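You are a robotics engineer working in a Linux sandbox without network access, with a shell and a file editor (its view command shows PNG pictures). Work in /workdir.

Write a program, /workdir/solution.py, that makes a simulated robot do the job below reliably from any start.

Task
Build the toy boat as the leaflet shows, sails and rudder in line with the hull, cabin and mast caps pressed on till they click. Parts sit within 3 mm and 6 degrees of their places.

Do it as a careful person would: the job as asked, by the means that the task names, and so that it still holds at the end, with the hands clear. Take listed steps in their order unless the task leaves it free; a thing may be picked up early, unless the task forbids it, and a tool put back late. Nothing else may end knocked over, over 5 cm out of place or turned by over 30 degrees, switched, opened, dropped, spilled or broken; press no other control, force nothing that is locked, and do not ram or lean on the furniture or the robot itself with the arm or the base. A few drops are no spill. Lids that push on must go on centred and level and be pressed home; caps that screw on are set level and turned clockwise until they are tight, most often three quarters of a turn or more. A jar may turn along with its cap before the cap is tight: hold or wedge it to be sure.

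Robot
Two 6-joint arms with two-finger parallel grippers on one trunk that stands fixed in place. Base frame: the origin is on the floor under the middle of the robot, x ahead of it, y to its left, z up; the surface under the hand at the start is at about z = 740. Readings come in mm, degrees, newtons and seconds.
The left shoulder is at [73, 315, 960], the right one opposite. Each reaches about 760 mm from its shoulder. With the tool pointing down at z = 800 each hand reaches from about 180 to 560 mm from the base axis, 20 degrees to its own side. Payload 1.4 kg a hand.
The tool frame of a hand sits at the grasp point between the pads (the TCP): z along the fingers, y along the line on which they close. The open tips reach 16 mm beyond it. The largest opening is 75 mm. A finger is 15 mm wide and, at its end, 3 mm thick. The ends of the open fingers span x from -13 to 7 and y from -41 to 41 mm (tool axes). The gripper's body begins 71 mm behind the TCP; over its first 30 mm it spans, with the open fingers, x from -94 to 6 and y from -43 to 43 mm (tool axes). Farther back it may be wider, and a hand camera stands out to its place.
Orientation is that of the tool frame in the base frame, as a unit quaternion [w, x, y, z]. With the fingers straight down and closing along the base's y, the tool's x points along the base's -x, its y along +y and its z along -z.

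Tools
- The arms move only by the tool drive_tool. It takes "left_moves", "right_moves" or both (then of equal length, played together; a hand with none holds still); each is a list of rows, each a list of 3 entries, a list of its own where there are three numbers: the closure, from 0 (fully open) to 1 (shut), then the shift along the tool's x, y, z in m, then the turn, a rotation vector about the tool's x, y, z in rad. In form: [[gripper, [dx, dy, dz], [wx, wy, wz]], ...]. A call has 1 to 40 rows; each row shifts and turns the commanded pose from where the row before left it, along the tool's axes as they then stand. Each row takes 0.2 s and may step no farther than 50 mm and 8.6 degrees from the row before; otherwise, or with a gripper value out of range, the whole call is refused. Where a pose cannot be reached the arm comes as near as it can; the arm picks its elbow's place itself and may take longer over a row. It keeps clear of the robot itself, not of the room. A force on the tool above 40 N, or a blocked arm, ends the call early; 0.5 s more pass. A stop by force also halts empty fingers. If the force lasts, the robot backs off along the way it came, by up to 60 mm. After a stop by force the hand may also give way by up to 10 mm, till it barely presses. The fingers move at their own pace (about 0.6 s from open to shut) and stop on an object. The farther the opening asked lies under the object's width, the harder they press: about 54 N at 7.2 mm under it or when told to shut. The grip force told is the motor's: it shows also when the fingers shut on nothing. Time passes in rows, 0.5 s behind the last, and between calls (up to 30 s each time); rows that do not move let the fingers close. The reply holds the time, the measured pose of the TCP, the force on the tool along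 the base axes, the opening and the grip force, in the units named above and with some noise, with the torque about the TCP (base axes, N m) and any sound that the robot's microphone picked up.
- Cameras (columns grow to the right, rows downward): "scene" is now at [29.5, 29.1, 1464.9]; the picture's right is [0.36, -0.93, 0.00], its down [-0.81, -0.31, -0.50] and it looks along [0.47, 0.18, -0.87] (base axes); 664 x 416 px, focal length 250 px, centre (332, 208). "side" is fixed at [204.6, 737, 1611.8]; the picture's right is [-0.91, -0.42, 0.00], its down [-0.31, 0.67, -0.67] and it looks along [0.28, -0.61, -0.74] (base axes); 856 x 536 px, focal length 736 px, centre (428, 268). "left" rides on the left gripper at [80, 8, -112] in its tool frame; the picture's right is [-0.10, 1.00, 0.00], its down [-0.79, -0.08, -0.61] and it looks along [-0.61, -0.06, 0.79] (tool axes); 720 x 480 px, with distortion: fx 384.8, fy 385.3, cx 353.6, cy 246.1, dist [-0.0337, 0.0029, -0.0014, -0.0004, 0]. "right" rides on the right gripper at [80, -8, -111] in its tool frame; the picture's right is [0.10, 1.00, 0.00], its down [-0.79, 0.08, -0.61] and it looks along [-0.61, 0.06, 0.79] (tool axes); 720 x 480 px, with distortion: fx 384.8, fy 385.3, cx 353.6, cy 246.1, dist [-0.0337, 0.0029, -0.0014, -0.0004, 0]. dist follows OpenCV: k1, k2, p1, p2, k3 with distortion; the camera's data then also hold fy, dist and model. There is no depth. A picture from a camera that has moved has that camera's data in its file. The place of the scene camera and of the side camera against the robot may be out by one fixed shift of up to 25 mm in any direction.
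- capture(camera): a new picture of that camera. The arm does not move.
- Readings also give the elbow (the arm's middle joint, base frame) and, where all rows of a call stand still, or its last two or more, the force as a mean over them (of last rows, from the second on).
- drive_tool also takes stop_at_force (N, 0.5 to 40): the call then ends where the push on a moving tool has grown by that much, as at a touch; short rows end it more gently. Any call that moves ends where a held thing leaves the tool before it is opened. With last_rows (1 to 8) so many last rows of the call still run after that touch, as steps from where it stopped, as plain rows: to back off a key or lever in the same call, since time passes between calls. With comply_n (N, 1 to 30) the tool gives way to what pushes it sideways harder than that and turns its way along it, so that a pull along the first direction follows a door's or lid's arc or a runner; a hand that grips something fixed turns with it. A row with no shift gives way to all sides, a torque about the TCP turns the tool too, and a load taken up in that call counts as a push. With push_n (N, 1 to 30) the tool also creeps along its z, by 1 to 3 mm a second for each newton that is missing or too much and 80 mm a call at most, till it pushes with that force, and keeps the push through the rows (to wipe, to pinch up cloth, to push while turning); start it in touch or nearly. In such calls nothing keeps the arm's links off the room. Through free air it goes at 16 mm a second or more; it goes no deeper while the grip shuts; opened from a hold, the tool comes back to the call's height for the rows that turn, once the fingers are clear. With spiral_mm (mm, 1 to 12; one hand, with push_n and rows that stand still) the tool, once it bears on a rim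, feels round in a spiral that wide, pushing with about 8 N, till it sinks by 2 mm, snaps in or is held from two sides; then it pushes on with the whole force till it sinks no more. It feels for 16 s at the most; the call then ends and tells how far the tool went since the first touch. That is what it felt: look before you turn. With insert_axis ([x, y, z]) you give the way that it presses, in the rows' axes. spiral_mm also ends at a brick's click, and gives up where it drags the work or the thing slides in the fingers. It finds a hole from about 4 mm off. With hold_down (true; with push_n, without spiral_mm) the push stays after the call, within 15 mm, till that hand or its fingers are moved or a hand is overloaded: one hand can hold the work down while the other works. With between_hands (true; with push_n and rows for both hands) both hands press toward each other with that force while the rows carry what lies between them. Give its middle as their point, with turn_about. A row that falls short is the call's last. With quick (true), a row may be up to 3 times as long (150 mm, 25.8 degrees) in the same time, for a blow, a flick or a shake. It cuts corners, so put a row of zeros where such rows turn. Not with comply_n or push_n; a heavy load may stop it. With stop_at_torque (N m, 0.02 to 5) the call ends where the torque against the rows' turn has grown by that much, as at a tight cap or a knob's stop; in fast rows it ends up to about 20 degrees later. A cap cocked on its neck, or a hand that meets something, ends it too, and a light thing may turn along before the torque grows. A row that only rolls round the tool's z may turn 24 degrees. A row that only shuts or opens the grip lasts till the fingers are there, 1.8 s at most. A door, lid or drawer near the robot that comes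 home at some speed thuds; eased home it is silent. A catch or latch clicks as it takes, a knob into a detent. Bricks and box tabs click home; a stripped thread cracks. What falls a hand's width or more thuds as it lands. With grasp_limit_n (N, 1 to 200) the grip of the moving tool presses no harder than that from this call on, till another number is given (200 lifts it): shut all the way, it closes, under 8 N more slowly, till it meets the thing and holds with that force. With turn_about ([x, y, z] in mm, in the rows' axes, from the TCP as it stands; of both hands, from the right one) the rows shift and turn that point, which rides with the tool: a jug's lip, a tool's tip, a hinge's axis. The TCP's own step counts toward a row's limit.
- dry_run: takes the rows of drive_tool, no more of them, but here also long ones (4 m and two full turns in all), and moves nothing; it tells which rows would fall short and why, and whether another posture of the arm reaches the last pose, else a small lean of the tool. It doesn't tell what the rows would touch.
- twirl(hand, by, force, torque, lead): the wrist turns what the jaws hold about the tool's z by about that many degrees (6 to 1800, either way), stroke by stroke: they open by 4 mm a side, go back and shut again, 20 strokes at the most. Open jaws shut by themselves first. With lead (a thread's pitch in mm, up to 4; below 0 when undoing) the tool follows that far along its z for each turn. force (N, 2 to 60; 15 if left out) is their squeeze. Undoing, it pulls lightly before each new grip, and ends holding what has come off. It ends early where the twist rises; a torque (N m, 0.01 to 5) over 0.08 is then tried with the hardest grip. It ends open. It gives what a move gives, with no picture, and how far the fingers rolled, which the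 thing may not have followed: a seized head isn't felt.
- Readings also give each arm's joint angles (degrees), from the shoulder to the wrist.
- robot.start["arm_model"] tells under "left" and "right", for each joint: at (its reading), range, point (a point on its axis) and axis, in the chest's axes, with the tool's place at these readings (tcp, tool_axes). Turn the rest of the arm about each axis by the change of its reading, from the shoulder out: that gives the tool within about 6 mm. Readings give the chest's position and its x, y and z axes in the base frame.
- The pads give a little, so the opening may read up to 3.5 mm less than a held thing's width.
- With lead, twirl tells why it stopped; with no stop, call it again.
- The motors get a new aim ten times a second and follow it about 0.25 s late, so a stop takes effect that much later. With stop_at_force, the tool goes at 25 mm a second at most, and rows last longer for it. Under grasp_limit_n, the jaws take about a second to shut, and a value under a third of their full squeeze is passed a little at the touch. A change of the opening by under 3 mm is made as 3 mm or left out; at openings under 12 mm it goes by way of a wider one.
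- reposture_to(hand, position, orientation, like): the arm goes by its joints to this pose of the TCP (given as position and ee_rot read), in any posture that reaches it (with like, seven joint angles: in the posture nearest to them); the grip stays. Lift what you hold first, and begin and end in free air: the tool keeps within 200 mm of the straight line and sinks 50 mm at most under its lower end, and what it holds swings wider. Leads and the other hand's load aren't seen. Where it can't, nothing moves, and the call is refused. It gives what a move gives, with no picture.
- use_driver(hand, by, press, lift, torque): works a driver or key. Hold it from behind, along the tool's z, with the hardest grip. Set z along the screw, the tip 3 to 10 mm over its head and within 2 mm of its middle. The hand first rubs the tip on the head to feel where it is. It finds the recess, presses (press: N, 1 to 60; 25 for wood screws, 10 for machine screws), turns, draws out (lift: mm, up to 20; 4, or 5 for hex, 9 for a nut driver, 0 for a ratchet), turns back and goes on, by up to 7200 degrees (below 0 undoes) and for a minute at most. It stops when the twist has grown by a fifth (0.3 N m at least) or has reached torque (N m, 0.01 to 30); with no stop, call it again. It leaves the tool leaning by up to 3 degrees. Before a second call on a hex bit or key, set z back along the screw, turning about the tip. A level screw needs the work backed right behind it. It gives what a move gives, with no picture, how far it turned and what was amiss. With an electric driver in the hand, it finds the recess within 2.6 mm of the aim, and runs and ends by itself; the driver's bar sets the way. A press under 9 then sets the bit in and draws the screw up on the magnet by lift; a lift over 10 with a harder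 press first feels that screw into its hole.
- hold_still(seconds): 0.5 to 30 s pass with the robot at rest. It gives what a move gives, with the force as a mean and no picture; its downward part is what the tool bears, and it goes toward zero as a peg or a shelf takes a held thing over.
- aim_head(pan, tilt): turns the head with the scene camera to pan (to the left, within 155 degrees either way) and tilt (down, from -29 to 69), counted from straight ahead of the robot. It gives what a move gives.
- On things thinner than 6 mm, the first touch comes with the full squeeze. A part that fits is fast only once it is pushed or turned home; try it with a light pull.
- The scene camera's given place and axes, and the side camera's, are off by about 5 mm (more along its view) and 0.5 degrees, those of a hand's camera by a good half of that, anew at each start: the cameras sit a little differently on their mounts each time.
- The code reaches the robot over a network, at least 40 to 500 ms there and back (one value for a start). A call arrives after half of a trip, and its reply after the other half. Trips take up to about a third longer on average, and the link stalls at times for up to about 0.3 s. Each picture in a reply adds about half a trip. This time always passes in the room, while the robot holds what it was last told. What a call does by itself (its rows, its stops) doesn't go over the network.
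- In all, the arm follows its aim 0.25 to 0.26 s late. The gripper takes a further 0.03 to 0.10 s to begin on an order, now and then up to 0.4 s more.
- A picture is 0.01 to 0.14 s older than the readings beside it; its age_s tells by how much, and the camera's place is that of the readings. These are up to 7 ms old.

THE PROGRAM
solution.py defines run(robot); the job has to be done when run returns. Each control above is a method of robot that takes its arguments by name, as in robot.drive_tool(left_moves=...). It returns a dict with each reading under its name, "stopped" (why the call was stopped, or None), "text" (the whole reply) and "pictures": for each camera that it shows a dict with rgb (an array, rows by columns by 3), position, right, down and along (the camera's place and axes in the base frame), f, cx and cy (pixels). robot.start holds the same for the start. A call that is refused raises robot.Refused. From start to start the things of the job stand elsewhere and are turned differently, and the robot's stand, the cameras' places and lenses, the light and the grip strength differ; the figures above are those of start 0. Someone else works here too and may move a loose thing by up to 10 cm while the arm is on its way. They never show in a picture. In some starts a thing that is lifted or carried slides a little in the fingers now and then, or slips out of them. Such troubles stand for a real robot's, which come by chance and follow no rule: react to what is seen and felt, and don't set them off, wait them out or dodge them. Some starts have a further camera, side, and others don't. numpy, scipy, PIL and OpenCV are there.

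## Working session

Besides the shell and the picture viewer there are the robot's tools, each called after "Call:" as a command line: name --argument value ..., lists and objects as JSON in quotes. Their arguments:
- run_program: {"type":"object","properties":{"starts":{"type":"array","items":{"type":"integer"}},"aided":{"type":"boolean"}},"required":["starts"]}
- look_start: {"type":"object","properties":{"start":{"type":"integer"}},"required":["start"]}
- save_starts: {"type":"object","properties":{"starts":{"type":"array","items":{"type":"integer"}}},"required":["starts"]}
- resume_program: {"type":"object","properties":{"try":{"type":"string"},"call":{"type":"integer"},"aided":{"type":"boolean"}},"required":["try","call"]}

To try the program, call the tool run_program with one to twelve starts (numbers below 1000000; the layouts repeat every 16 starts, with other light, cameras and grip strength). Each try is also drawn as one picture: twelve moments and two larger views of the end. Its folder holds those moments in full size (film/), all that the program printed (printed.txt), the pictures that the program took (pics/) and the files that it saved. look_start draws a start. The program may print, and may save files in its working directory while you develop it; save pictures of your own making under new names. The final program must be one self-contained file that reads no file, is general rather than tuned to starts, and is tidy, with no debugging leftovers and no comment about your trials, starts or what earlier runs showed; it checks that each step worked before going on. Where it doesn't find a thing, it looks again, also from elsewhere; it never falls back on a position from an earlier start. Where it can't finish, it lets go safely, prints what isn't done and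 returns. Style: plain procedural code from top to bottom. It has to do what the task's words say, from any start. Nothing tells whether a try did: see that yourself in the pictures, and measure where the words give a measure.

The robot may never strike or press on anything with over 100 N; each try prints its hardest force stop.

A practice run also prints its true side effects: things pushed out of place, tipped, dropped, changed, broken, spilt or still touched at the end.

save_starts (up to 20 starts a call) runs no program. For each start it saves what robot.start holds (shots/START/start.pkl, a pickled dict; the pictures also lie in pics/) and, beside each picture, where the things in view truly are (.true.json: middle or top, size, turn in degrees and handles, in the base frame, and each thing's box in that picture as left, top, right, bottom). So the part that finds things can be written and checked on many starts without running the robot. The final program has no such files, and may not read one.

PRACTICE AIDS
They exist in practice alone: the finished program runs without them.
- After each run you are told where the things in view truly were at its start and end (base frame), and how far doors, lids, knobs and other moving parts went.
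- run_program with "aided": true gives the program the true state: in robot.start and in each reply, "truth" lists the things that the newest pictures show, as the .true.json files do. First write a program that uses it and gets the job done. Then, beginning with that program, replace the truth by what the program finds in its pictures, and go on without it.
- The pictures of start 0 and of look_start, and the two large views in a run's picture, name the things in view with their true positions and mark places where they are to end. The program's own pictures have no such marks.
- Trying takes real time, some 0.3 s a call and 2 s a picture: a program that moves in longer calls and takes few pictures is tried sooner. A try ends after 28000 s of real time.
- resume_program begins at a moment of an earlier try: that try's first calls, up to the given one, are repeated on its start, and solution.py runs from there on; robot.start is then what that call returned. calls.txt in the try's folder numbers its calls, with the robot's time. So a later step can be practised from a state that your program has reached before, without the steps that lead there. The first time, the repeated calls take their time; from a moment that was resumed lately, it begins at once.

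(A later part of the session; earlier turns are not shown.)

```bash
cd /workdir && cat src/c_fit.py src/d_arm.py
```

```text
# ---------------------------------------------------------------- frames, and how well they are known

BELIEF = Bag(frames=[], cover=np.zeros((0, 0)))


def frame(T, parent=None, shape=None, name=""):
    """A pose relative to a parent, which may carry a shape. Pictures correct it once it is loosened."""
    return Bag(T=T.copy(), parent=parent, shape=shape, name=name, slots=None, pivot=np.eye(4))


def stir(f, mm, degrees):
    """A frame may have moved by about so much, along and about the axes of its pivot."""
    BELIEF.cover[f.slots, f.slots] += np.r_[np.broadcast_to(mm, 3), np.broadcast_to(degrees, 3)] ** 2.0


def fade(f, share):
    BELIEF.cover[f.slots] *= share
    BELIEF.cover[:, f.slots] *= share


def loosen(f, mm, degrees, pivot=np.eye(4)):
    """Forget what was known of a frame, but that it is within about so much of where it is now, in the pivot's axes."""
    if f.slots is None:
        f.slots = len(BELIEF.cover) + np.arange(6)
        BELIEF.frames.append(f)
        BELIEF.cover = np.pad(BELIEF.cover, (0, 6))
    f.pivot = pivot
    fade(f, 0)
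    stir(f, mm, degrees)
    return f


def remember():
    return [(f.T, f.pivot) for f in BELIEF.frames], BELIEF.cover.copy()


def recall(memory):
    for f, entry in zip(BELIEF.frames, memory[0]):
        f.T, f.pivot = entry
    n = len(memory[1])
    BELIEF.cover[:n], BELIEF.cover[:, :n] = 0, 0
    BELIEF.cover[:n, :n] = memory[1]


def world(f):
    return f.T if f.parent is None else world(f.parent) @ f.T


def lineage(f):
    return [] if f is None else [f] + lineage(f.parent)


def root_of(f):
    return lineage(f)[-1]


def correct(poses, error):
    for f, (T, pivot), move in zip(BELIEF.frames, poses, twist(error.reshape(-1, 6))):
        f.T = T @ pivot @ move @ inv(pivot)


def influence(f, other):
    """How the errors of all frames shift and turn a frame against another one, in the frame's own axes."""
    G, back = np.zeros((6, len(BELIEF.cover))), inv(world(f))
    for sign, chain in ((1, lineage(f)), (-1, lineage(other))):
        for link in chain:
            if link.slots is not None:
                T = back @ world(link) @ link.pivot
                G[:3, link.slots[:3]] += sign * T[:3, :3]
                G[3:, link.slots[3:]] += sign * T[:3, :3]
                G[:3, link.slots[3:]] += sign * np.radians(np.cross(T[:3, 3], T[:3, :3].T)).T
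    return G


def spread(f, other=None):
    """The covariance of a frame's place (mm) and turn (degrees) against another one, in its own axes."""
    G = influence(f, other)
    return G @ BELIEF.cover @ G.T


def doubt(f, other=None):
    return np.sqrt(np.maximum(np.diag(spread(f, other)), 0))


# ---------------------------------------------------------------- fitting shapes to pictures

MODEL_ERROR = np.array([0.12, 0.12, 0.15, 0.12, 0.12, 0.12])
EDGE_BIAS = 0.7  # pixels by which blur and shade may widen or narrow a whole outline


def to_pixels(view, xy):
    """From points on the camera's plane z = 1 to pixels, with the lens's distortion."""
    k1, k2, p1, p2, k3 = view.dist
    x, y = xy[..., 0], xy[..., 1]
    r2 = np.minimum(x * x + y * y, 2.5)
    k = 1 + r2 * (k1 + r2 * (k2 + r2 * k3))
    return np.stack([view.cx + view.fx * (x * k + 2 * p1 * x * y + p2 * (r2 + 2 * x * x)),
                     view.cy + view.fy * (y * k + p1 * (r2 + 2 * y * y) + 2 * p2 * x * y)], -1)


def to_plane(view, pixels):
    K = np.array([[view.fx, 0, view.cx], [0, view.fy, view.cy], [0, 0, 1]])
    return cv2.undistortPoints(np.asarray(pixels, float).reshape(-1, 1, 2), K, view.dist).reshape(-1, 2)


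def project(view, points):
    p = apply(inv(world(view.eye)), points)
    return to_pixels(view, p[..., :2] / np.maximum(p[..., 2:], 1.0))


def inside(view, pixels, margin=2):
    h, w = view.rgb.shape[:2]
    return ((pixels >= margin) & (pixels <= np.array([w, h]) - 1 - margin)).all(-1)


def sample(image, pixels):
    flat = pixels.reshape(-1, 2).astype(np.float32)
    flat = np.vstack([flat, np.zeros((-len(flat) % 1000, 2), np.float32)]).reshape(-1, 1000, 2)
    out = cv2.remap(image, flat, None, cv2.INTER_LINEAR, borderMode=cv2.BORDER_REPLICATE)
    return out.reshape(-1, *image.shape[2:])[:pixels.size // 2].reshape(pixels.shape[:-1] + image.shape[2:])


def cast(view, bodies, xy):
    """For each ray of the camera, the depth, paint and owner (index in bodies) of the first solid hit."""
    rays = np.c_[xy, np.ones(len(xy))]
    depth, paint, owner = np.full(len(xy), np.inf), np.zeros(len(xy), int), np.full(len(xy), -1)
    eye = world(view.eye)
    for i, body in enumerate(bodies):
        T = inv(world(body)) @ eye
        origin, d = T[:3, 3], rays @ T[:3, :3].T
        ways = unit(d)
        for s in body.shape:
            c = s.centre - origin
            near = np.flatnonzero(ways @ c > np.sqrt(c @ c - s.radius ** 2) if c @ c > s.radius ** 2 else depth)
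            if len(near) == 0:
                continue
            slope = d[near] @ s.normal.T
            t = (s.reach - s.normal @ origin) / np.where(np.abs(slope) < 1e-9, 1e-9, slope)
            enter = np.where(slope < 0, t, -np.inf).max(1)
            hit = (enter < np.where(slope >= 0, t, np.inf).min(1)) & (enter > 0) & (enter < depth[near])
            depth[near[hit]], paint[near[hit]], owner[near[hit]] = enter[hit], PAINT[s.paint], i
    return depth, paint, owner


def outline(view, body, bodies, spacing=4.0):
    """Points on the visible outline of a body's solids, with the paints expected on either side."""
    T = inv(world(view.eye)) @ world(body)
    origin = inv(T)[:3, 3]
    found = []
    for number, s in enumerate(body.shape):
        if not s.weight:
            continue
        front = s.normal @ origin > s.offset
        e = s.edges[front[s.edges[:, 2]] != front[s.edges[:, 3]]]
        v = apply(T, s.v)
        e = e[(v[e[:, 0], 2] > 15) & (v[e[:, 1], 2] > 15)]
        if len(e) == 0:
            continue
        xy = v[:, :2] / np.maximum(v[:, 2:], 15)
        way = xy[e[:, 1]] - xy[e[:, 0]]
        length = np.minimum(np.linalg.norm(way, axis=1) * view.fx, 1500)
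        total = np.cumsum(length)
        at = np.arange(spacing / 2, total[-1], spacing)
        k = np.searchsorted(total, at)
        t = 1 - (total[k] - at) / length[k]
        normal = unit(way[k] @ [[0, 1], [-1, 0]])
        normal *= np.sign(((xy[e[k, 0]] - xy.mean(0)) * normal).sum(1))[:, None]
        found.append(np.c_[s.v[e[k, 0]] * (1 - t[:, None]) + s.v[e[k, 1]] * t[:, None], normal,
                           np.tile([PAINT[s.paint], s.weight, number], (len(k), 1)), e[k, :2], t])
    rows = np.vstack(found) if found else np.zeros((0, 11))
    p = apply(T, rows[:, :3])
    xy = p[:, :2] / p[:, 2:]
    keep = inside(view, to_pixels(view, xy), 4)
    rows, p, xy = rows[keep], p[keep], xy[keep]
    step = rows[:, 3:5] / view.fx
    depth, paint, owner = (a.reshape(4, -1) for a in
                           cast(view, bodies, np.vstack([xy + k * step for k in (-0.15, 0.7, -2.0, 2.5)])))
    me = [b is body for b in bodies].index(True)
    keep = ((paint[0] == rows[:, 5]) & (owner[0] == me) & (depth[0] > p[:, 2] - 6) & (depth[1] > p[:, 2] - 3)
            & (paint[2] == paint[0]) & (paint[3] == paint[1]) & (paint[0] != paint[1]))
    rows = rows[keep]
    return Bag(view=view, body=body, point=rows[:, :3], normal=rows[:, 3:5], xy=xy[keep], weight=rows[:, 6],
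               inner=paint[0, keep], outer=paint[1, keep], source=rows[:, 7:])


def tones(rgb):
    """Brightness (log) and two hue coordinates of colours that are scaled so that the table is 1."""
    total = rgb.sum(-1) + 0.24
    return np.stack([np.log(total / 3), (rgb[..., 0] - rgb[..., 1]) / total, (rgb[..., 1] - rgb[..., 2]) / total], -1)


def unlike(tone, paint):
    """Squared distance of tones from those of a paint, in its own spreads."""
    return ((((tone - TONE_MEAN[paint])[..., None, :] @ TONE_WHITEN[paint])[..., 0, :]) ** 2).sum(-1)


def edge_scores(o, reach):
    """How well each place along the normals of an outline looks like the edge that is expected."""
    s = np.arange(-reach - 4, reach + 4.01, 0.5)
    line = o.xy[:, None] + s[:, None] * o.normal[:, None] / o.view.fx
    across = (o.normal @ [[0, 1], [-1, 0]])[:, None] / o.view.fx
    rgb = sum(sample(o.view.rgb, to_pixels(o.view, line + k * across)) for k in (-1, 0, 1)) / 3
    inner, outer = (rgb[:, 3:-13] + rgb[:, 4:-12]) / 2, (rgb[:, 12:-4] + rgb[:, 13:-3]) / 2
    slope = np.linalg.norm(rgb[:, 9:-7] + rgb[:, 10:-6] - rgb[:, 7:-9] - rgb[:, 6:-10], axis=-1) / 2
    a, b = tones(inner), tones(outer)
    A, B = o.inner[:, None], o.outer[:, None]
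    aa, bb = unlike(a, A), unlike(b, B)
    order = unlike(b, A) - aa + unlike(a, B) - bb
    fits = 1 / (1 + (aa / 10) ** 2) / np.where(B == 0, 1 + np.minimum(bb / 20, 1.5), 1 + (bb / 10) ** 2)
    level = (inner + outer).mean(-1) / 2 + 0.3
    return s[8:-8], slope, fits * np.clip(0.4 + order / 10, 0, 1) * np.tanh(slope / level / 0.15)


def find_edges(o, reach):
    """Pick the edge for each point of an outline: its offset in pixels and how sure it is."""
    s, slope, score = edge_scores(o, reach)
    peak = (slope[:, 1:-1] >= slope[:, :-2]) & (slope[:, 1:-1] > slope[:, 2:])
    rank = peak * score[:, 1:-1] * np.sqrt(slope[:, 1:-1]) * np.exp(-0.7 * (s[1:-1] / reach) ** 2)
    k, i = rank.argmax(1) + 1, np.arange(len(rank))
    a, b, c = slope[i, k - 1], slope[i, k], slope[i, k + 1]
    o.shift = s[k] + 0.25 * np.clip((c - a) / np.maximum(2 * b - a - c, 1e-6), -1, 1)
    o.sure = score[i, k] * (rank.max(1) > 0)
    o.goal = (o.xy * o.normal).sum(1) + o.shift / o.view.fx


def residuals(o):
    """Pixel distances of an outline's points from their edges, and how a move of the body changes them."""
    T = inv(world(o.view.eye)) @ world(o.body)
    p = apply(T, o.point)
    along = (p[:, :2] * o.normal).sum(1) / p[:, 2]
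    g = (np.c_[o.normal, -along] * o.view.fx / p[:, 2:]) @ T[:3, :3]
    return (along - o.goal) * o.view.fx, np.c_[g, np.radians(np.cross(o.point, g))]


def fit(jobs, reaches=(10, 6, 3, 2)):
    """Correct the frames till the outlines of the bodies lie on the edges in the pictures.

    Each job is (view, bodies to fit, all bodies that may show). Returns the outlines.
    """
    before, P = remember()
    error, seen = np.zeros(len(P)), []
    for reach in reaches:
        lines = [outline(view, body, shown, 3.0 if reach < 5 else 5.0) for view, fitted, shown in jobs for body in fitted]
        seen = [o for o in lines if len(o.point)]
        if not seen:
            return seen
        for o in seen:
            find_edges(o, reach)
        G = np.vstack([influence(o.body, o.view.eye) for o in seen])
        for scale in np.array([0.6, 0.35, 0.2, 0.15]) * reach + 0.3:
            H, b = np.zeros((len(G), len(G))), np.zeros(len(G))
            for i, o in enumerate(seen):
                o.miss, J = residuals(o)
                w = o.weight * o.sure / (1 + (o.miss / scale) ** 2) ** 2 / (scale + 0.4) ** 2
                weighted, k = w[:, None] * (J - w @ J / (w.sum() + EDGE_BIAS ** -2)), slice(6 * i, 6 * i + 6)
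                damp = np.linalg.inv(np.eye(6) + weighted.T @ J * MODEL_ERROR ** 2)
                H[k, k], b[k] = damp @ weighted.T @ J, damp @ weighted.T @ o.miss
            gain = P @ G.T @ np.linalg.inv(np.eye(len(G)) + H @ G @ P @ G.T)
            error = gain @ (H @ G @ error - b)
            correct(before, error)
    P = P - gain @ H @ G @ P
    BELIEF.cover = (P + P.T) / 2
    return seen


def support(lines, bodies):
    """How many of the bodies' outline points lie on an edge, and their share of those in view."""
    good, total = 0.0, 0.0
    for o in (o for o in lines if o.body in bodies):
        sure = o.sure > 0.12
        bias = np.clip(np.median(np.r_[o.miss[sure], 0]), -EDGE_BIAS, EDGE_BIAS)
        good, total = good + o.weight @ (sure & (np.abs(o.miss - bias) < 1.2)), total + o.weight.sum()
    return good, good / max(total, 1)


def likeness(view, paint):
    """A picture of how much each pixel looks like a paint rather than like the table or the fingers."""
    if paint not in view.maps:
        if "tone" not in view.maps:
            view.maps["tone"] = tones(cv2.GaussianBlur(view.rgb, (0, 0), 0.8))
            view.maps["plain"] = np.minimum(*(unlike(view.maps["tone"], PAINT[p]) for p in ("table", "finger")))
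        d = unlike(view.maps["tone"], paint)
        view.maps[paint] = (np.clip(0.5 + (view.maps["plain"] - d) / 8, 0, 1) / (1 + (d / 14) ** 2)).astype(np.float32)
    return view.maps[paint]


def rate(view, bodies, shown, moves, gap=3.0):
    """How well the bodies' colours match the picture after each of these moves (in the camera's frame)."""
    score, count = np.zeros(len(moves)), 0
    for body in bodies:
        o = outline(view, body, shown, 4.0)
        p = apply(inv(world(view.eye)) @ world(body), o.point)
        step = np.c_[o.normal, np.zeros(len(p))] * p[:, 2:] * gap / view.fx
        thin = np.arange(len(p)) % (1 + len(p) // 150) == 0
        for paint in set(o.inner) - {PAINT["dark"]}:
            k = thin & (o.inner == paint)
            if not k.any():
                continue
            for sign in (-1, 1):
                q = (p[k] + sign * step[k]) @ moves[:, :3, :3].transpose(0, 2, 1) + moves[:, None, :3, 3]
                pixels = to_pixels(view, q[..., :2] / np.maximum(q[..., 2:], 1))
                score -= sign * (sample(likeness(view, paint), pixels) * inside(view, pixels)).sum(1)
            count += k.sum()
    return score / max(count, 1)


def turn_roughly(view, bodies, shown, degrees):
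    """Turn a camera that may be out by so many degrees till the bodies lie on their colours."""
    turns = grid([0], [0], [0], span(degrees, 0.8), span(degrees, 0.8), span(degrees, 3.0))
    best = -turns[rate(view, bodies, shown, twist(turns), 4.0).argmax()]
    G, (poses, P) = influence(view.eye, None), remember()
    correct(poses, P @ G.T @ np.linalg.solve(G @ P @ G.T + np.diag([9, 9, 9, 0.1, 0.1, 0.5]), best))
# ---------------------------------------------------------------- the arms

LOW, HIGH = np.array([-145, -80, 30, -82, 12, -114.0]), np.array([160, 110, 168, 82, 168, 114.0])
LINKS = np.array([(0, 0, 0), (20, 0, 0), (0, 0, 264), (245, 0, 60), (0, 0, -74), (0, 0, 0)], float)
ZERO = np.array([0, 0, 90, 90, 90, 0.0])
DOWN = np.diag([-1.0, 1.0, -1.0])
FLANGE = pose(DOWN @ (44, 0, 166.3), DOWN)
STIFFNESS = np.array([8, 8, 6, 0.24, 0.24, 0.24])  # N m for each degree
WIDE = 75.0


def make_arm(robot, name, side):
    """An arm as a chain of frames, with one for each error that lies between its readings and the truth."""
    arm = Bag(name=name, side=side, closure=0.0, held=None, joints=[], slacks=[], balance=130.0,
              axes=np.array([(0, 0, -side), (0, 1, 0), (0, 1, 0), (0, 1, 0), (side, 0, 0), (0, 0, side)], float),
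              stand=pose(np.round(robot.start["chest position"], -1) + (60, side * 300, 0)))
    arm.base = link = loosen(frame(arm.stand), 8, 0.7)
    for axis, spread in zip(arm.axes, (1, 1.5, 1.5, 3, 3, 3)):
        arm.joints.append(frame(pose(), link))
        link = loosen(frame(pose(), arm.joints[-1]), 0, np.abs(axis) * spread)
        arm.slacks.append(link)
    arm.tool = loosen(frame(FLANGE, link), 0.8, 0.15)
    arm.fingers = [frame(pose(), arm.tool, finger_shape(sign, sign == side), "finger") for sign in (1, -1)]
    arm.hand = arm.fingers + [frame(pose(), arm.tool, PALM, "palm")]
    arm.limbs = [frame(pose(), parent, shape, "limb") for parent, shape in
                 ((arm.tool, CAMERA), (arm.slacks[3], WRIST), (arm.slacks[2], FOREARM), (arm.slacks[1], UPPER_ARM))]
    take_readings(arm, robot.start)
    camera = camera_pose(robot.start["pictures"][name])
    arm.mount = pose((80, side * 7.9, -111.5), (inv(arm.reading) @ camera)[:3, :3])
    arm.skew = pose((arm.reading @ arm.mount - camera)[:3, 3])
    arm.eye = loosen(frame(arm.mount, arm.tool), 2.5, 0.2)
    return arm


def camera_pose(picture):
    axes = np.stack([picture["right"], picture["down"], picture["along"]], 1)
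    return pose(picture["position"], Rotation.from_matrix(axes).as_matrix())


def take_readings(arm, reply):
    w, x, y, z = reply[arm.name + "_ee_rot"]
    set_reading(arm, pose(reply[arm.name + "_position"], Rotation.from_quat([x, y, z, w]).as_matrix()))
    arm.opening, arm.force = reply[arm.name + "_opening"], np.array(reply[arm.name + "_contact_force"])
    for finger, sign in zip(arm.fingers, (1, -1)):
        finger.T = pose((0, sign * arm.opening / 2, 0))


def set_reading(arm, T):
    arm.reading, arm.q = T, solve(arm, inv(arm.stand) @ T)
    for joint, step in zip(arm.joints, steps(arm, arm.q)):
        joint.T = step


def steps(arm, q):
    return pose(LINKS, rot((q - ZERO)[..., None] * arm.axes))


def chain(arm, q, true=True):
    """The poses of the six joints and of the tool at these joint readings: truly, or as they would be read."""
    T, poses, step = arm.base.T if true else arm.stand, [], steps(arm, q)
    for i, slack in enumerate(arm.slacks):
        T = T @ step[..., i, :, :] @ (slack.T if true else pose())
        poses.append(T)
    return np.stack(poses + [T @ (arm.tool.T if true else FLANGE)], -3)


def solve(arm, T):
    """Joint angles for tool poses against the arm's stand; beyond its reach the elbow comes out straight."""
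    mirror = np.diag([1.0, -arm.side, 1.0, 1.0])
    T = mirror @ T @ inv(FLANGE) @ mirror
    first = np.arctan2(T[..., 1, 3], T[..., 0, 3])
    R = rot(np.degrees(first)[..., None] * -UP) @ T[..., :3, :3]
    lean = np.arctan2(R[..., 0, 2], R[..., 2, 2])
    x, z = np.hypot(T[..., 0, 3], T[..., 1, 3]) + 74 * np.sin(lean) - 20, T[..., 2, 3] + 74 * np.cos(lean)
    upper, fore = 264, np.hypot(245, 60)
    bend = np.arccos(np.clip((x * x + z * z - upper ** 2 - fore ** 2) / (2 * upper * fore), -1, 1))
    second = np.arctan2(x, z) - np.arctan2(fore * np.sin(bend), upper + fore * np.cos(bend))
    third = bend + np.arctan2(60, 245)
    return np.degrees(np.stack([first, second, third, lean + np.pi - second - third,
                                np.arccos(np.clip(-R[..., 1, 2], -1, 1)), -np.arctan2(R[..., 1, 0], R[..., 1, 1])], -1))


def joints_for(arm, T):
    """The joint readings at which the tool truly has these poses."""
    slack = np.array([rotvec(f.T) @ axis for f, axis in zip(arm.slacks, arm.axes)])
    return solve(arm, inv(arm.base.T) @ T @ inv(arm.tool.T) @ FLANGE) - slack


def leeway(q):
    """By how many degrees the tightest joint stays inside its range, or the wrist off the first joint's axis."""
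    upper, fore, hand = np.moveaxis(np.radians(np.cumsum(q[..., 1:4], -1)), -1, 0)
    radius = 20 + 264 * np.sin(upper) + 245 * np.sin(fore) - 60 * np.cos(fore) + 74 * np.sin(hand)
    return np.minimum(np.minimum(q - LOW, HIGH - q).min(-1), (radius - 70) / 4)


def softness(arm, point):
    """By how many degrees each joint gives way for each newton with which the hand presses down on a point."""
    poses = chain(arm, arm.q)[:6]
    axes = (poses[:, :3, :3] @ arm.axes[..., None])[..., 0]
    return np.cross(point - poses[:, :3, 3], axes)[:, 2] / 1000 / STIFFNESS


def aimed(p, heading, pitch=0.0):
    """A tool pose: the fingers point down, leaning by pitch toward the heading, and close across it."""
    R = rot(np.multiply.outer(heading, UP)) @ rot(np.multiply.outer(pitch, (0, -1.0, 0))) @ DOWN
    return pose(p, R)


def rows_through(arm, poses):
    """Rows that take the tool from the first of these poses through the others."""
    moves = untwist(inv(poses[:-1]) @ poses[1:])
    return [[arm.closure, (d[:3] / 1000).tolist(), np.radians(d[3:]).tolist()] for d in moves]


def still(arm, count):
    return [[arm.closure, [0, 0, 0], [0, 0, 0]]] * count


def apart(A, B):
    """How far two poses differ, in mm, with a degree counted as 2 mm."""
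    return np.linalg.norm(untwist(inv(A) @ B) * (1, 1, 1, 2, 2, 2), axis=-1)


def shake(arm, moved):
    """The play in the joints settles anew with every move."""
    share = np.exp(-moved / 80) * (0.85 if moved > 0.7 else 0.99)
    arm.tool.T = FLANGE @ twist(share * untwist(inv(FLANGE) @ arm.tool.T))
    fade(arm.tool, share)
    stir(arm.tool, 0.8 * np.sqrt(1 - share ** 2), 0.15 * np.sqrt(1 - share ** 2))


def listen(cell, reply):
    """Note that the snap-on part that is nearest to a hand has clicked home or popped off."""
    for sound in re.findall(r"\b(snap|click|pop)\b", reply["text"]):
        tools = np.array([world(arm.tool)[:3, 3] for arm in cell.arms])
        part = min([cell.cabin] + cell.caps, key=lambda p: np.linalg.norm(tools - world(p)[:3, 3], axis=1).min())
        part.fast = sound != "pop"


def drive(cell, moves, **options):
    """Play rows on one or both arms and take in the readings."""
    count = max(len(rows) for rows in moves.values())
    for first in range(0, count, 40):
        reply = cell.robot.drive_tool(**{arm.name + "_moves": (rows + still(arm, count - len(rows)))[first:first + 40]
                                         for arm, rows in moves.items()}, **options)
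        for arm in cell.arms:
            before = arm.reading
            take_readings(arm, reply)
            shake(arm, apart(before, arm.reading))
        listen(cell, reply)
        if reply["stopped"]:
            break
    return reply
```

```bash
cd /workdir && cat src/e_plan.py
```

```text
# ---------------------------------------------------------------- moving clear of things

PARKED = np.array([-62, 0, 98, 72, 90, 0.0])
ROOMY, ARM_MARGIN = 14.0, 28.0


def skin(shape, spacing):
    """Points on the surface of a shape, about so far apart."""
    points = []
    for s in shape:
        p = grid(*(np.linspace(a, b, 2 + int((b - a) / spacing)) for a, b in zip(s.v.min(0), s.v.max(0))))
        p = p[np.abs((p @ s.normal.T - s.reach).max(1)) < 0.6 * spacing]
        for _ in range(3):
            d = p @ s.normal.T - s.reach
            p = p - s.normal[d.argmax(1)] * d.max(1)[:, None]
        points += [s.v[::1 + len(s.v) // 12], p]
    points = np.vstack(points)
    return points[np.unique(np.round(points / (0.7 * spacing)), axis=0, return_index=True)[1]]


FINGER_SKIN = np.vstack([skin(finger_shape(1, False)[:2], 5), skin(finger_shape(1, False)[2:], 13)])
LIMB_SKINS = [(6, skin(PALM, 20), 6), (6, skin(CAMERA, 14), 5), (3, skin(WRIST, 40), 14), (2, skin(FOREARM, 50), 18)]


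def gaps(points, padding, bodies):
    """For each set of points, how far it stays from each of the bodies and, last, from the table."""
    flat, pad = np.ascontiguousarray(points.reshape(-1, 3).T), np.broadcast_to(padding, points.shape[1])
    table = np.full((len(points), len(bodies) + 1), 99.0)
    table[:, -1] = (points[..., 2] - pad).min(1) - TABLE
    for column, body in zip(table.T, bodies):
        T, margin = world(body), ARM_MARGIN * (body.name in ("finger", "palm", "limb"))
        corners, near = apply(T, np.vstack([s.v for s in body.shape])).T, 55 + margin
        close = np.flatnonzero(((flat > corners.min(1)[:, None] - near) & (flat < corners.max(1)[:, None] + near)).all(0))
        p, gap = T[:3, :3].T @ (flat[:, close] - T[:3, 3:]), np.full(len(close), 99.0 + margin)
        for s in body.shape if len(close) else ():
            rough = np.maximum(s.v.min(0)[:, None] - p, p - s.v.max(0)[:, None]).max(0)
            k = np.flatnonzero(rough < np.minimum(gap, near))
            gap[k] = np.minimum(gap[k], np.maximum(rough[k], (s.normal @ p[:, k] - s.reach[:, None]).max(0)))
        np.minimum.at(column, close // len(pad), gap - margin - pad[close % len(pad)])
    return table


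def arm_gaps(arm, q, opening, bodies, load=None):
    """How far an arm, with the points of a load in its hand, stays from the bodies at each of these postures."""
    poses = chain(arm, q)
    finger = FINGER_SKIN + (0, opening / 2, 0)
    pieces = LIMB_SKINS + [(6, np.vstack([finger, finger * (1, -1, 1)]), 0)] + [(6, load, 0)] * (load is not None)
    return gaps(np.concatenate([apply(poses[:, link], points) for link, points, _ in pieces], 1),
                np.concatenate([np.full(len(points), pad) for _, points, pad in pieces]), bodies)


def load_of(arm):
    return apply(arm.held.T, skin(arm.held.shape, 10)) if arm.held else None


def other(cell, arm):
    return cell.arms[arm is cell.arms[0]]


def obstacles(cell, arm=None):
    """The room and the things in it; for an arm, also the other arm, but not what it holds."""
    bodies = [cell.room] + [t for t in cell.things if t.known and not (arm and arm.tool in lineage(t))]
    return bodies + (other(cell, arm).hand + other(cell, arm).limbs if arm else [])


def ghost(arm, tool):
    """The bodies of an arm as they would stand with the tool at this pose."""
    poses = chain(arm, joints_for(arm, tool))
    shapes = (6, PALM + CAMERA + arm.fingers[0].shape + arm.fingers[1].shape), (3, WRIST), (2, FOREARM), (1, UPPER_ARM)
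    return [frame(poses[link], None, shape, "limb") for link, shape in shapes]


def raised(T, mm):
    return pose(np.multiply.outer(mm, UP)) @ T


def stations(arm, way, pace=1.0):
    """Postures along a way through the given ones, one for each row, starting and ending gently."""
    q = np.vstack([np.linspace(a, b, 8, endpoint=False) for a, b in zip(way[:-1], way[1:])] + [way[-1]])
    tools = chain(arm, q)[:, -1]
    moves = untwist(inv(tools[:-1]) @ tools[1:])
    lengths = np.max([np.linalg.norm(moves[:, :3], axis=1) / 32, np.linalg.norm(moves[:, 3:], axis=1) / 6,
                      np.abs(np.diff(q, axis=0)).max(1) / 7], 0) + 1e-4
    marks, count = np.r_[0, np.cumsum(lengths)], 3 + int(lengths.sum() / pace)
    speed = np.minimum(np.minimum(np.arange(count), np.arange(count)[::-1]) + 1, 3)
    at = np.r_[0, np.cumsum(speed)] / speed.sum() * marks[-1]
    return np.stack([np.interp(at, marks, column) for column in q.T], 1)


def find_way(cell, arm, goal):
    """The shortest of a number of ways from the arm's posture to another that keeps clear of all things."""
    load, opening = load_of(arm), max(arm.opening, WIDE * (1 - arm.closure))
    bodies, ends = obstacles(cell, arm), np.array([arm.q, goal])
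    end_gaps, tools = arm_gaps(arm, ends, opening, bodies, load), chain(arm, ends)[:, -1]
    heights = tools[:, 2, 3]
    ways = [ends]
    for level in heights.max() + np.array([0, 35, 80, 130, 190]):
        for back in (0, 12):
            vias = np.clip(joints_for(arm, raised(tools, level - heights)) + np.array([0, -back, back, 0, 0, 0]), LOW, HIGH)
            ways += [np.vstack([arm.q, vias[k], goal]) for k in ([0], [1], [0, 1])]
    chance = np.random.default_rng(0)
    for _ in range(60):
        vias = np.clip(ends + chance.normal((0, -15, 0, 5, 0, 0), (15, 12, 18, 20, 15, 20), (2, 6)), LOW, HIGH)
        ways.append(np.vstack([arm.q, vias, goal]))
    for way in sorted(ways, key=lambda w: len(stations(arm, w))):
        q = stations(arm, way, 0.4)
        travelled = np.linalg.norm(chain(arm, q)[:, None, -1, :3, 3] - tools[:, :3, 3], axis=-1)
        needed = np.minimum((end_gaps - 1.5 + 0.15 * travelled[..., None]).min(1), ROOMY)
        if leeway(q).min() > min(leeway(ends).min(), 0) - 2 and (arm_gaps(arm, q, opening, bodies, load) >= needed).all():
            return way
    return None


def follow(cell, arm, q, **options):
    """Drive an arm through postures."""
    reply = drive(cell, {arm: rows_through(arm, chain(arm, q, False)[:, -1])}, **options)
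    if arm.held and arm.opening < arm.way.width - 4.5:
        thing, arm.held = arm.held, None
        lose(thing)
        raise Trouble(f"the {thing.name} slipped from the fingers")
    return reply


def travel(cell, arm, goal):
    """Take an arm to a posture, round whatever is in the way."""
    for _ in range(3):
        if np.abs(goal - arm.q).max() < 2.5:
            return
        way = find_way(cell, arm, goal)
        if way is None:
            break
        reply = follow(cell, arm, stations(arm, way))
        note("travel", arm, goal, way, reply)
    if np.abs(goal - arm.q).max() > 8:
        raise Trouble(f"the {arm.name} arm has no free way")


def slide(cell, arm, goal, pace=20.0, **options):
    """Move the tool straight toward a pose. Returns the robot's reply."""
    now = world(arm.tool)
    move = untwist(inv(now) @ goal)
    count = 1 + int(max(np.linalg.norm(move[:3]) / pace, np.linalg.norm(move[3:]) / 4))
    return follow(cell, arm, joints_for(arm, now @ twist(np.linspace(0, move, count + 1))), **options)


def reach(cell, arm, goal, within=2.5, tries=3):
    """Move the tool straight to a pose and make up for what it falls short."""
    for _ in range(tries):
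        if apart(world(arm.tool), goal) > within:
            slide(cell, arm, goal)


def back_off(cell):
    """Draw the hands straight up till they and what they hold are clear of all things."""
    for arm in cell.arms:
        tools = raised(world(arm.tool), np.arange(0, 160, 10))
        q = joints_for(arm, tools)
        gap = arm_gaps(arm, q, arm.opening, obstacles(cell, arm), load_of(arm)).min(1)
        enough = np.r_[(gap[:-1] > ROOMY) | (leeway(q[1:]) < -3), True].argmax()
        if enough:
            slide(cell, arm, tools[enough], pace=8)


def set_opening(cell, arm, opening, **options):
    arm.closure = float(np.clip(1 - opening / WIDE, 0, 1))
    return drive(cell, {arm: still(arm, 1)}, **options)


def vantages(cell, arm, spot, distances=(260, 320, 390), lowest=0.0, heading=None, across=None, pitch=35, avoid=()):
    """Postures, the best first, from which an arm's camera sees a spot: on a heading, or across another."""
    options = grid(range(-180, 180, 15), range(-10, 66, 15), distances)
    T = aimed(np.zeros(3), options[:, 0], options[:, 1])
    T[:, :3, 3] = spot - apply(T, arm.mount[None, :3, 3])[:, 0] - options[:, 2:] * (T[:, :3, :3] @ (-0.4, 0, 0.917))
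    q = joints_for(arm, T)
    cost = ((options[:, 1] - pitch) / 35) ** 2 + options[:, 2] / 200 + 2 / np.maximum(leeway(q), 1)
    if heading is not None:
        cost += (wrap(options[:, 0] - heading) / 40) ** 2
    if across is not None:
        cost += 4 * np.cos(np.radians(options[:, 0] - across)) ** 2
    order = [i for i in np.argsort(cost) if leeway(q[i]) > 0 and T[i, 2, 3] > lowest][:200]
    bodies = obstacles(cell, arm)
    for i in order:
        if arm_gaps(arm, q[i:i + 1], WIDE, bodies + list(avoid)).min() > 26:
            eye = frame(T[i] @ arm.mount)
            p = apply(inv(eye.T), spot + grid([-7, 7], [-7, 7], [-4, 12]))
            if (cast(Bag(eye=eye), bodies, p[:, :2] / p[:, 2:])[0] > p[:, 2] - 35).mean() > 0.8:
                yield q[i]


def go_look(cell, arm, spot, **wishes):
    """Take an arm to where its camera sees a spot. Returns whether there is such a place."""
    for q, _ in zip(vantages(cell, arm, spot, **wishes), range(4)):
        if find_way(cell, arm, q) is not None:
            arm.closure *= bool(arm.held)
            travel(cell, arm, q)
            return True
    return False
```

```bash
cd /workdir && cat src/f_look.py
```

```text
# ---------------------------------------------------------------- looking

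TABLE_AREA = np.array([[225.0, -680.0], [715.0, 700.0]])


def make_view(picture, eye, camera):
    """A picture with its camera's data, its colours scaled so that the table is a plain grey of 1."""
    view = Bag(rgb=picture["rgb"].astype(np.float32), fx=picture["f"], fy=picture.get("fy", picture["f"]),
               cx=picture["cx"], cy=picture["cy"], dist=np.array(picture.get("dist", [0] * 5), float), eye=eye, maps={})
    pixels = project(view, grid(range(260, 720, 15), range(-560, 600, 15), [TABLE]))
    colours = sample(view.rgb, pixels)[inside(view, pixels)]
    grey = colours[(colours.min(1) > 0.75 * colours.max(1)) & (colours.min(1) > 65)]
    if len(grey) > 30:
        camera.balance = np.median(grey, 0)
    view.rgb /= camera.balance
    return view


def snap(cell, arm):
    picture = cell.robot.capture(camera=arm.name)["pictures"][arm.name]
    set_reading(arm, arm.skew @ camera_pose(picture) @ inv(arm.mount))
    return make_view(picture, arm.eye, arm)


def snap_scene(cell):
    picture = cell.robot.capture(camera="scene")["pictures"]["scene"]
    cell.head.eye.T = camera_pose(picture)
    return make_view(picture, loosen(cell.head.eye, 3, 0.4), cell.head)


def family(cell, thing):
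    """A thing and all that sits on it."""
    return [t for t in cell.things if thing in lineage(t)]


def unsettle(cell, base, mm):
    """A thing on the table may have shifted by about so much, and the rigging on it may have swayed."""
    stir(base, (mm, mm, 0), (0, 0, mm / 2))
    for part in family(cell, base):
        if part.home is not None and part.parent:
            stir(part, 0, (0, 0, mm / 2) if part.period else (mm / 6, mm / 6, 0))


def in_sight(cell, view):
    """All that may show in a picture."""
    bodies = [t for t in cell.things if t.known]
    for arm in cell.arms:
        bodies += arm.hand + arm.limbs * (view.eye is not arm.eye)
    return bodies


def reaches_for(view, bodies):
    """How far to search for edges, round by round, given how well the bodies' places are known."""
    pixels = max(np.linalg.norm(doubt(body, view.eye) * np.r_[1, 1, 1, np.full(3, size_of(body) / 70)]) * view.fx
                 / np.linalg.norm(world(body)[:3, 3] - world(view.eye)[:3, 3]) for body in bodies)
    return [reach for reach in (20, 14, 10) if reach < 2.2 * pixels] + [6, 4, 2]


def size_of(body):
    return max(np.linalg.norm(s.v, axis=1).max() for s in body.shape)


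def upright(T):
    return T[2, 2] > 0.9


def on_table(thing, T, mm, degrees):
    """Note that a thing rests about here on the table."""
    thing.parent, thing.T, thing.known = None, T, True
    lying = 1 - upright(T)
    loosen(thing, (mm, mm, 0.2 + lying), (0.1 + 2 * lying, 0.1 + 2 * lying, degrees), pose(middle(thing), T[:3, :3].T))


def middle(thing):
    corners = np.vstack([s.v for s in thing.shape])
    return (corners.min(0) + corners.max(0)) / 2


def resting(thing, turn):
    """The pose, over the point of the table under its middle, of a thing that rests there turned in this way."""
    T = pose(R=rot(turn)) @ pose(-middle(thing) * np.any(turn))
    return pose(-apply(T, np.vstack([s.v for s in thing.shape]))[:, 2].min() * UP) @ T


def sweep(cell, view, thing, area, rest):
    """Poses within an area of the table at which a thing, resting in this way, matches the colours."""
    bodies, was = family(cell, thing), (thing.parent, thing.T)
    thing.parent, thing.T = None, rest
    corners = np.vstack([apply(world(b), s.v) for b in bodies for s in b.shape])
    level, radius = TABLE + min(0.7 * corners[:, 2].max(), 40), np.linalg.norm(corners, axis=1).max()
    step = np.clip(radius / 14, 2.0, 6.0)
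    pad = int(1.5 * radius / step) + 4
    xs, ys = (np.arange(area[0, i] - pad * step, area[1, i] + pad * step, step) for i in (0, 1))
    cells = grid(xs, ys, [level])
    pixels, p = project(view, cells), apply(inv(world(view.eye)), cells)
    rays, seen = p[:, :2] / np.maximum(p[:, 2:], 1), inside(view, pixels) & (p[:, 2] > 20)
    hidden = cast(view, [b for b in in_sight(cell, view) if b not in bodies and b.name != "limb"], rays[seen])[0]
    seen[seen] = hidden > p[seen, 2] - 12
    paints = {PAINT[s.paint] for b in bodies for s in b.shape} - {PAINT["dark"]}
    maps = {k: (sample(likeness(view, k), pixels) * seen).reshape(len(xs), -1) for k in paints}
    rays, seen, found = rays.reshape(len(xs), -1, 2), seen.reshape(len(xs), -1), []
    tiles = [np.array_split(np.arange(pad, len(a) - pad), 1 + int((len(a) - 2 * pad) * step / 260)) for a in (xs, ys)]
    yaws = range(0, max(thing.period, 1) if abs(rest[2, 2]) > 0.9 else 360, 10 if radius > 60 else 15)
    for rows, columns in ((r, c) for r in tiles[0] for c in tiles[1]):
        window = np.s_[rows[0] - pad:rows[-1] + pad + 1, columns[0] - pad:columns[-1] + pad + 1]
        if not any(m[window].max() > 0.4 for m in maps.values()):
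            continue
        i, j = rows[len(rows) // 2], columns[len(columns) // 2]
        for yaw in yaws:
            thing.T = placed(xs[i], ys[j], TABLE, yaw) @ rest
            paint = cast(view, bodies, rays[i - pad:i + pad + 1, j - pad:j + pad + 1].reshape(-1, 2))[1].reshape(2 * pad + 1, -1)
            score = 0
            for k in paints:
                mask = (paint == k).astype(np.uint8)
                ring = cv2.dilate(mask, np.ones((7, 7), np.uint8)) * (paint == 0)
                if mask.any():
                    kernel = (mask - ring * min(mask.sum() / max(ring.sum(), 1), 2.0)) / (paint > 0).sum()
                    score = score + cv2.matchTemplate(maps[k][window], kernel.astype(np.float32), cv2.TM_CCORR)
            if np.ndim(score):
                peaks = (score == cv2.dilate(score, np.ones((7, 7), np.uint8))) & (score > 0.15)
                found += [(score[a, b], placed(xs[rows[a]], ys[columns[b]], TABLE, yaw) @ rest) for a, b in np.argwhere(peaks)]
    thing.parent, thing.T = was
    best = []
    for score, T in sorted(found, key=lambda entry: -entry[0]):
        if len(best) < 4 and score > 0.6 * (best[0][0] if best else 0) and all(apart(T, other) > 50 for _, other in best):
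            best.append((score, T))
    return best


def seek(cell, view, thing, area=TABLE_AREA, rests=(pose(),)):
    """Search a picture for a thing that rests on the table in one of these ways. Returns whether it was found."""
    bodies, memory, best = family(cell, thing), remember(), None
    for body in bodies:
        body.known = True
    shown = in_sight(cell, view)
    for score, T in [entry for rest in rests for entry in sweep(cell, view, thing, area, rest)]:
        on_table(thing, T, 40, 8)
        large = size_of(thing) * view.fx > 25 * np.linalg.norm((T - world(view.eye))[:3, 3])
        lines = fit([(view, bodies, shown)], (10, 6, 4, 3, 2) if large else (5, 3, 2, 2))
        good, share = support(lines, bodies)
        note("seek", thing, score, good, share, view, lines)
        alone = all(np.linalg.norm(world(t)[:3, 3] - thing.T[:3, 3]) > 15 for t in cell.things if t.known and t not in bodies)
        merit = share + score + 0.15 * upright(T)
        if alone and good >= 12 and max(share, support(lines, [thing])[1] - 0.1) > 0.72 and merit > (best[0] if best else 0):
            best = merit, remember()
        recall(memory)
    if best:
        recall(best[1])
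    for body in bodies:
        body.known = best is not None
    return best is not None


def match(cell, views, things):
    """Fit these things, with all that sits on them, in all the pictures at once."""
    bodies = [body for thing in things for body in family(cell, thing) if body.known]
    lines = fit([(view, bodies, in_sight(cell, view)) for view in views],
                max((reaches_for(view, bodies) for view in views), key=len))
    note("look", views, lines, bodies)
    return lines


def belied(lines, thing):
    """Whether the pictures show that a thing is not where it is thought to be."""
    good, share = support(lines, [thing])
    expected = sum(o.weight.sum() for o in lines if o.body is thing)
    return expected >= 12 and share < (0.5 if thing.parent else 0.66)


def regain(cell, views, thing):
    """Find how a thing has slid and swung between the fingers."""
    moves = thing.pivot @ twist(grid(span(15, 3), [0], span(24, 3), [0], span(60, 4), [0])) @ inv(thing.pivot)
    score = 0
    for view in views:
        T = inv(world(view.eye)) @ world(thing)
        score = score + rate(view, [thing], in_sight(cell, view), T @ moves @ inv(T), 2.0)
    tool_axes = thing.T @ thing.pivot
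    thing.T = thing.T @ moves[score.argmax()]
    loosen(thing, (3, 0.5, 3), (1.5, 4, 1.5), inv(thing.T) @ tool_axes)


def study(cell, views, things):
    """Fit things on the table or in a hand, and find anew those that have moved. Returns the outlines."""
    memory = remember()
    lines = match(cell, views, things)
    amiss = [thing for thing in things if belied(lines, thing)]
    swayed = [mast for mast in cell.masts if mast.parent is cell.hull and len(family(cell, mast)) == 1
              and any(belied([o], mast) for o in lines)]
    if not amiss + swayed:
        return lines
    recall(memory)
    for mast in swayed:
        mast.T = placed(*mast.T[:3, 3], yaw_of(mast.T))
        loosen(mast, 0.3, (2.2, 2.2, 0))
    for thing in amiss:
        was = thing.T
        if thing.parent:
            regain(cell, views, thing)
            continue
        if not any(seek(cell, view, thing, was[:2, 3] + [[-130], [130]], thing.rests) for view in views):
            raise Trouble(f"the {thing.name} is not where it was")
        turn = yaw_of(inv(was) @ thing.T)
        if upright(was) and upright(thing.T):
            thing.T = thing.T @ spun(wrap(turn, thing.period or 0.01) - turn)
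        if apart(thing.T, was) > 16:
            raise Trouble(f"the {thing.name} has been moved")
    return match(cell, views, things)


def look(cell, arms, things):
    return study(cell, [snap(cell, arm) for arm in arms], things)


def seen_on(cell, arms, thing, base, poses):
    """Whether these arms' cameras show a thing at one of these poses on another thing. If so, it is noted there."""
    views, memory, was = [snap(cell, arm) for arm in arms], remember(), (thing.parent, thing.known)
    thing.parent, thing.known, scores = base, True, []
    for thing.T in poses:
        scores.append(sum(rate(view, [thing], in_sight(cell, view), pose()[None])[0] for view in views))
    thing.T, play = poses[np.argmax(scores)], 0.4 if base.parent else 1.2
    loosen(thing, (play, play, 1.5), (play, play, 4 * bool(thing.period)), pose(middle(thing) * UP * bool(base.parent)))
    good, share = support(study(cell, views, [root_of(base)]), [thing])
    note("seen on", thing.name, base.name, good, "%.2f" % share)
    if good >= 12 and share > 0.6:
        return True
    recall(memory)
    thing.parent, thing.known = was
    return False


def look_round(cell, spot):
    """Take one arm after the other to places from which it sees a spot, and name it there."""
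    for swing in (0, 50, -50):
        for arm in sorted(cell.arms, key=lambda a: np.linalg.norm(spot - a.stand[:3, 3])):
            travel(cell, other(cell, arm), PARKED)
            if go_look(cell, arm, spot, heading=bearing(arm, spot) + swing):
                yield arm
                break


def seen_in_rack(cell, mast):
    """Whether a mast is seen in its hole in the block, where a jolt may have left it leaning and riding high."""
    leans, mouth = grid([0], [0], range(0, 24, 4), span(27, 1.5), span(27, 1.5), [0]), pose((0, 0, 26))
    moves, score, arms = mouth @ pose(R=rot(leans[:, 3:])) @ pose(leans[:, :3]) @ inv(mouth), 0, []
    for arm in look_round(cell, apply(world(cell.block) @ mast.home, (0, 0, 100))):
        view, arms, straight = snap(cell, arm), [arm], frame(mast.home, cell.block, mast.shape)
        unsettle(cell, cell.block, 3)
        study(cell, [view], [cell.block])
        T = inv(world(view.eye)) @ world(straight)
        score = score + rate(view, [straight], in_sight(cell, view) + [straight], T @ moves @ inv(T))
    note("leans", leans[np.argmax(score)], np.max(score))
    return arms and seen_on(cell, arms, mast, cell.block, [mast.home @ moves[score.argmax()]])


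def lose(thing):
    """Note that a thing is no longer where it was thought to be."""
    thing.parent, thing.T, thing.known = None, world(thing), False


def sight_landmarks(cell, arm, marks):
    """Learn the camera's mount from the open fingers, and the arm's errors from known things. Returns the view."""
    view = snap(cell, arm)
    shown = in_sight(cell, view)
    lines = fit([(view, arm.fingers, shown)], (20, 14, 10, 6, 4, 2) if doubt(arm.eye, arm.tool).max() > 1 else (4, 2))
    note("look", [view], lines, arm.fingers)
    memory = remember()
    for degrees in (min(12.0, 1 + 3 * doubt(arm.eye)[3:].max()), 12.0):
        turn_roughly(view, marks, shown, degrees)
        lines = fit([(view, marks, shown)], (20, 14, 10, 6, 4, 2))
        note("look", [view], lines, marks)
        good, share = support(lines, marks)
        if good > 80 and share > 0.6:
            return view
        recall(memory)
    return None


def survey(cell):
    """Find all things of the job, and learn by them how far the arms' readings are out."""
    left, right = cell.arms
    for arm in cell.arms:
        arm.closure = 0.0
        travel(cell, arm, PARKED)
    for pan, tilt in ((10, 56), (28, 52), (-15, 58), (5, 46)):
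        cell.robot.aim_head(pan=pan, tilt=tilt)
        view = snap_scene(cell)
        if all([thing.known or seek(cell, view, thing) for thing in (cell.block, cell.hull)]):
            break
    else:
        raise Trouble("the hull or the rigging block is not to be seen")
    marks = [cell.hull] + family(cell, cell.block)
    loose = [cell.cabin, cell.ring, cell.ballast] + cell.caps
    for arm, spots in ((left, [cell.block, cell.hull, cell.hull]), (right, [cell.hull] * 3)):
        for thing, swing, pitch in zip(spots, (0, 45, -45), (20, 5, 25)):
            spot = world(thing)[:3, 3] + 40 * UP
            go_look(cell, arm, spot, distances=(330, 400, 470, 560), lowest=985, heading=bearing(arm, spot) + swing, pitch=pitch)
            view = sight_landmarks(cell, arm, marks)
            for part in loose if view else ():
                if not part.known:
                    seek(cell, view, part)
        travel(cell, arm, PARKED)


def bearing(arm, spot):
    return np.degrees(np.arctan2(*(spot - arm.stand[:3, 3])[1::-1]))


def confirmed(cell, thing, swing):
    """Whether a thing that was found from afar is also seen from close by."""
    spot = apply(world(thing), middle(thing))
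    for arm in sorted(cell.arms, key=lambda a: np.linalg.norm(spot - a.stand[:3, 3])):
        travel(cell, other(cell, arm), PARKED)
        if go_look(cell, arm, spot, distances=size_of(thing) + np.array([180, 230, 300]), heading=bearing(arm, spot) + swing):
            return seek(cell, snap(cell, arm), thing, spot[:2] + [[-90], [90]], thing.rests)
    return True


def search(cell, thing):
    """Look for a thing where it was last, then over the whole table."""
    spots = [(560, -330), (340, -330), (600, -50), (360, -20), (600, 200), (340, 200), (520, 500)]
    spots = [thing.T[:2, 3]] * bool(thing.T[2, 3]) + sorted(spots, key=lambda p: np.linalg.norm(p - thing.T[:2, 3]))
    for spot, swing in zip(spots, (25, -25, 0, 50, -50, 25, -25, 0)):
        spot = np.r_[spot, TABLE + 30]
        for arm in sorted(cell.arms, key=lambda a: np.linalg.norm(spot - a.stand[:3, 3])):
            travel(cell, other(cell, arm), PARKED)
            if go_look(cell, arm, spot, distances=(330, 400, 470, 560), lowest=985, heading=bearing(arm, spot), pitch=0):
                if seek(cell, snap(cell, arm), thing, rests=thing.rests) and confirmed(cell, thing, swing):
                    return
    raise Trouble(f"the {thing.name} is not to be seen")
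```

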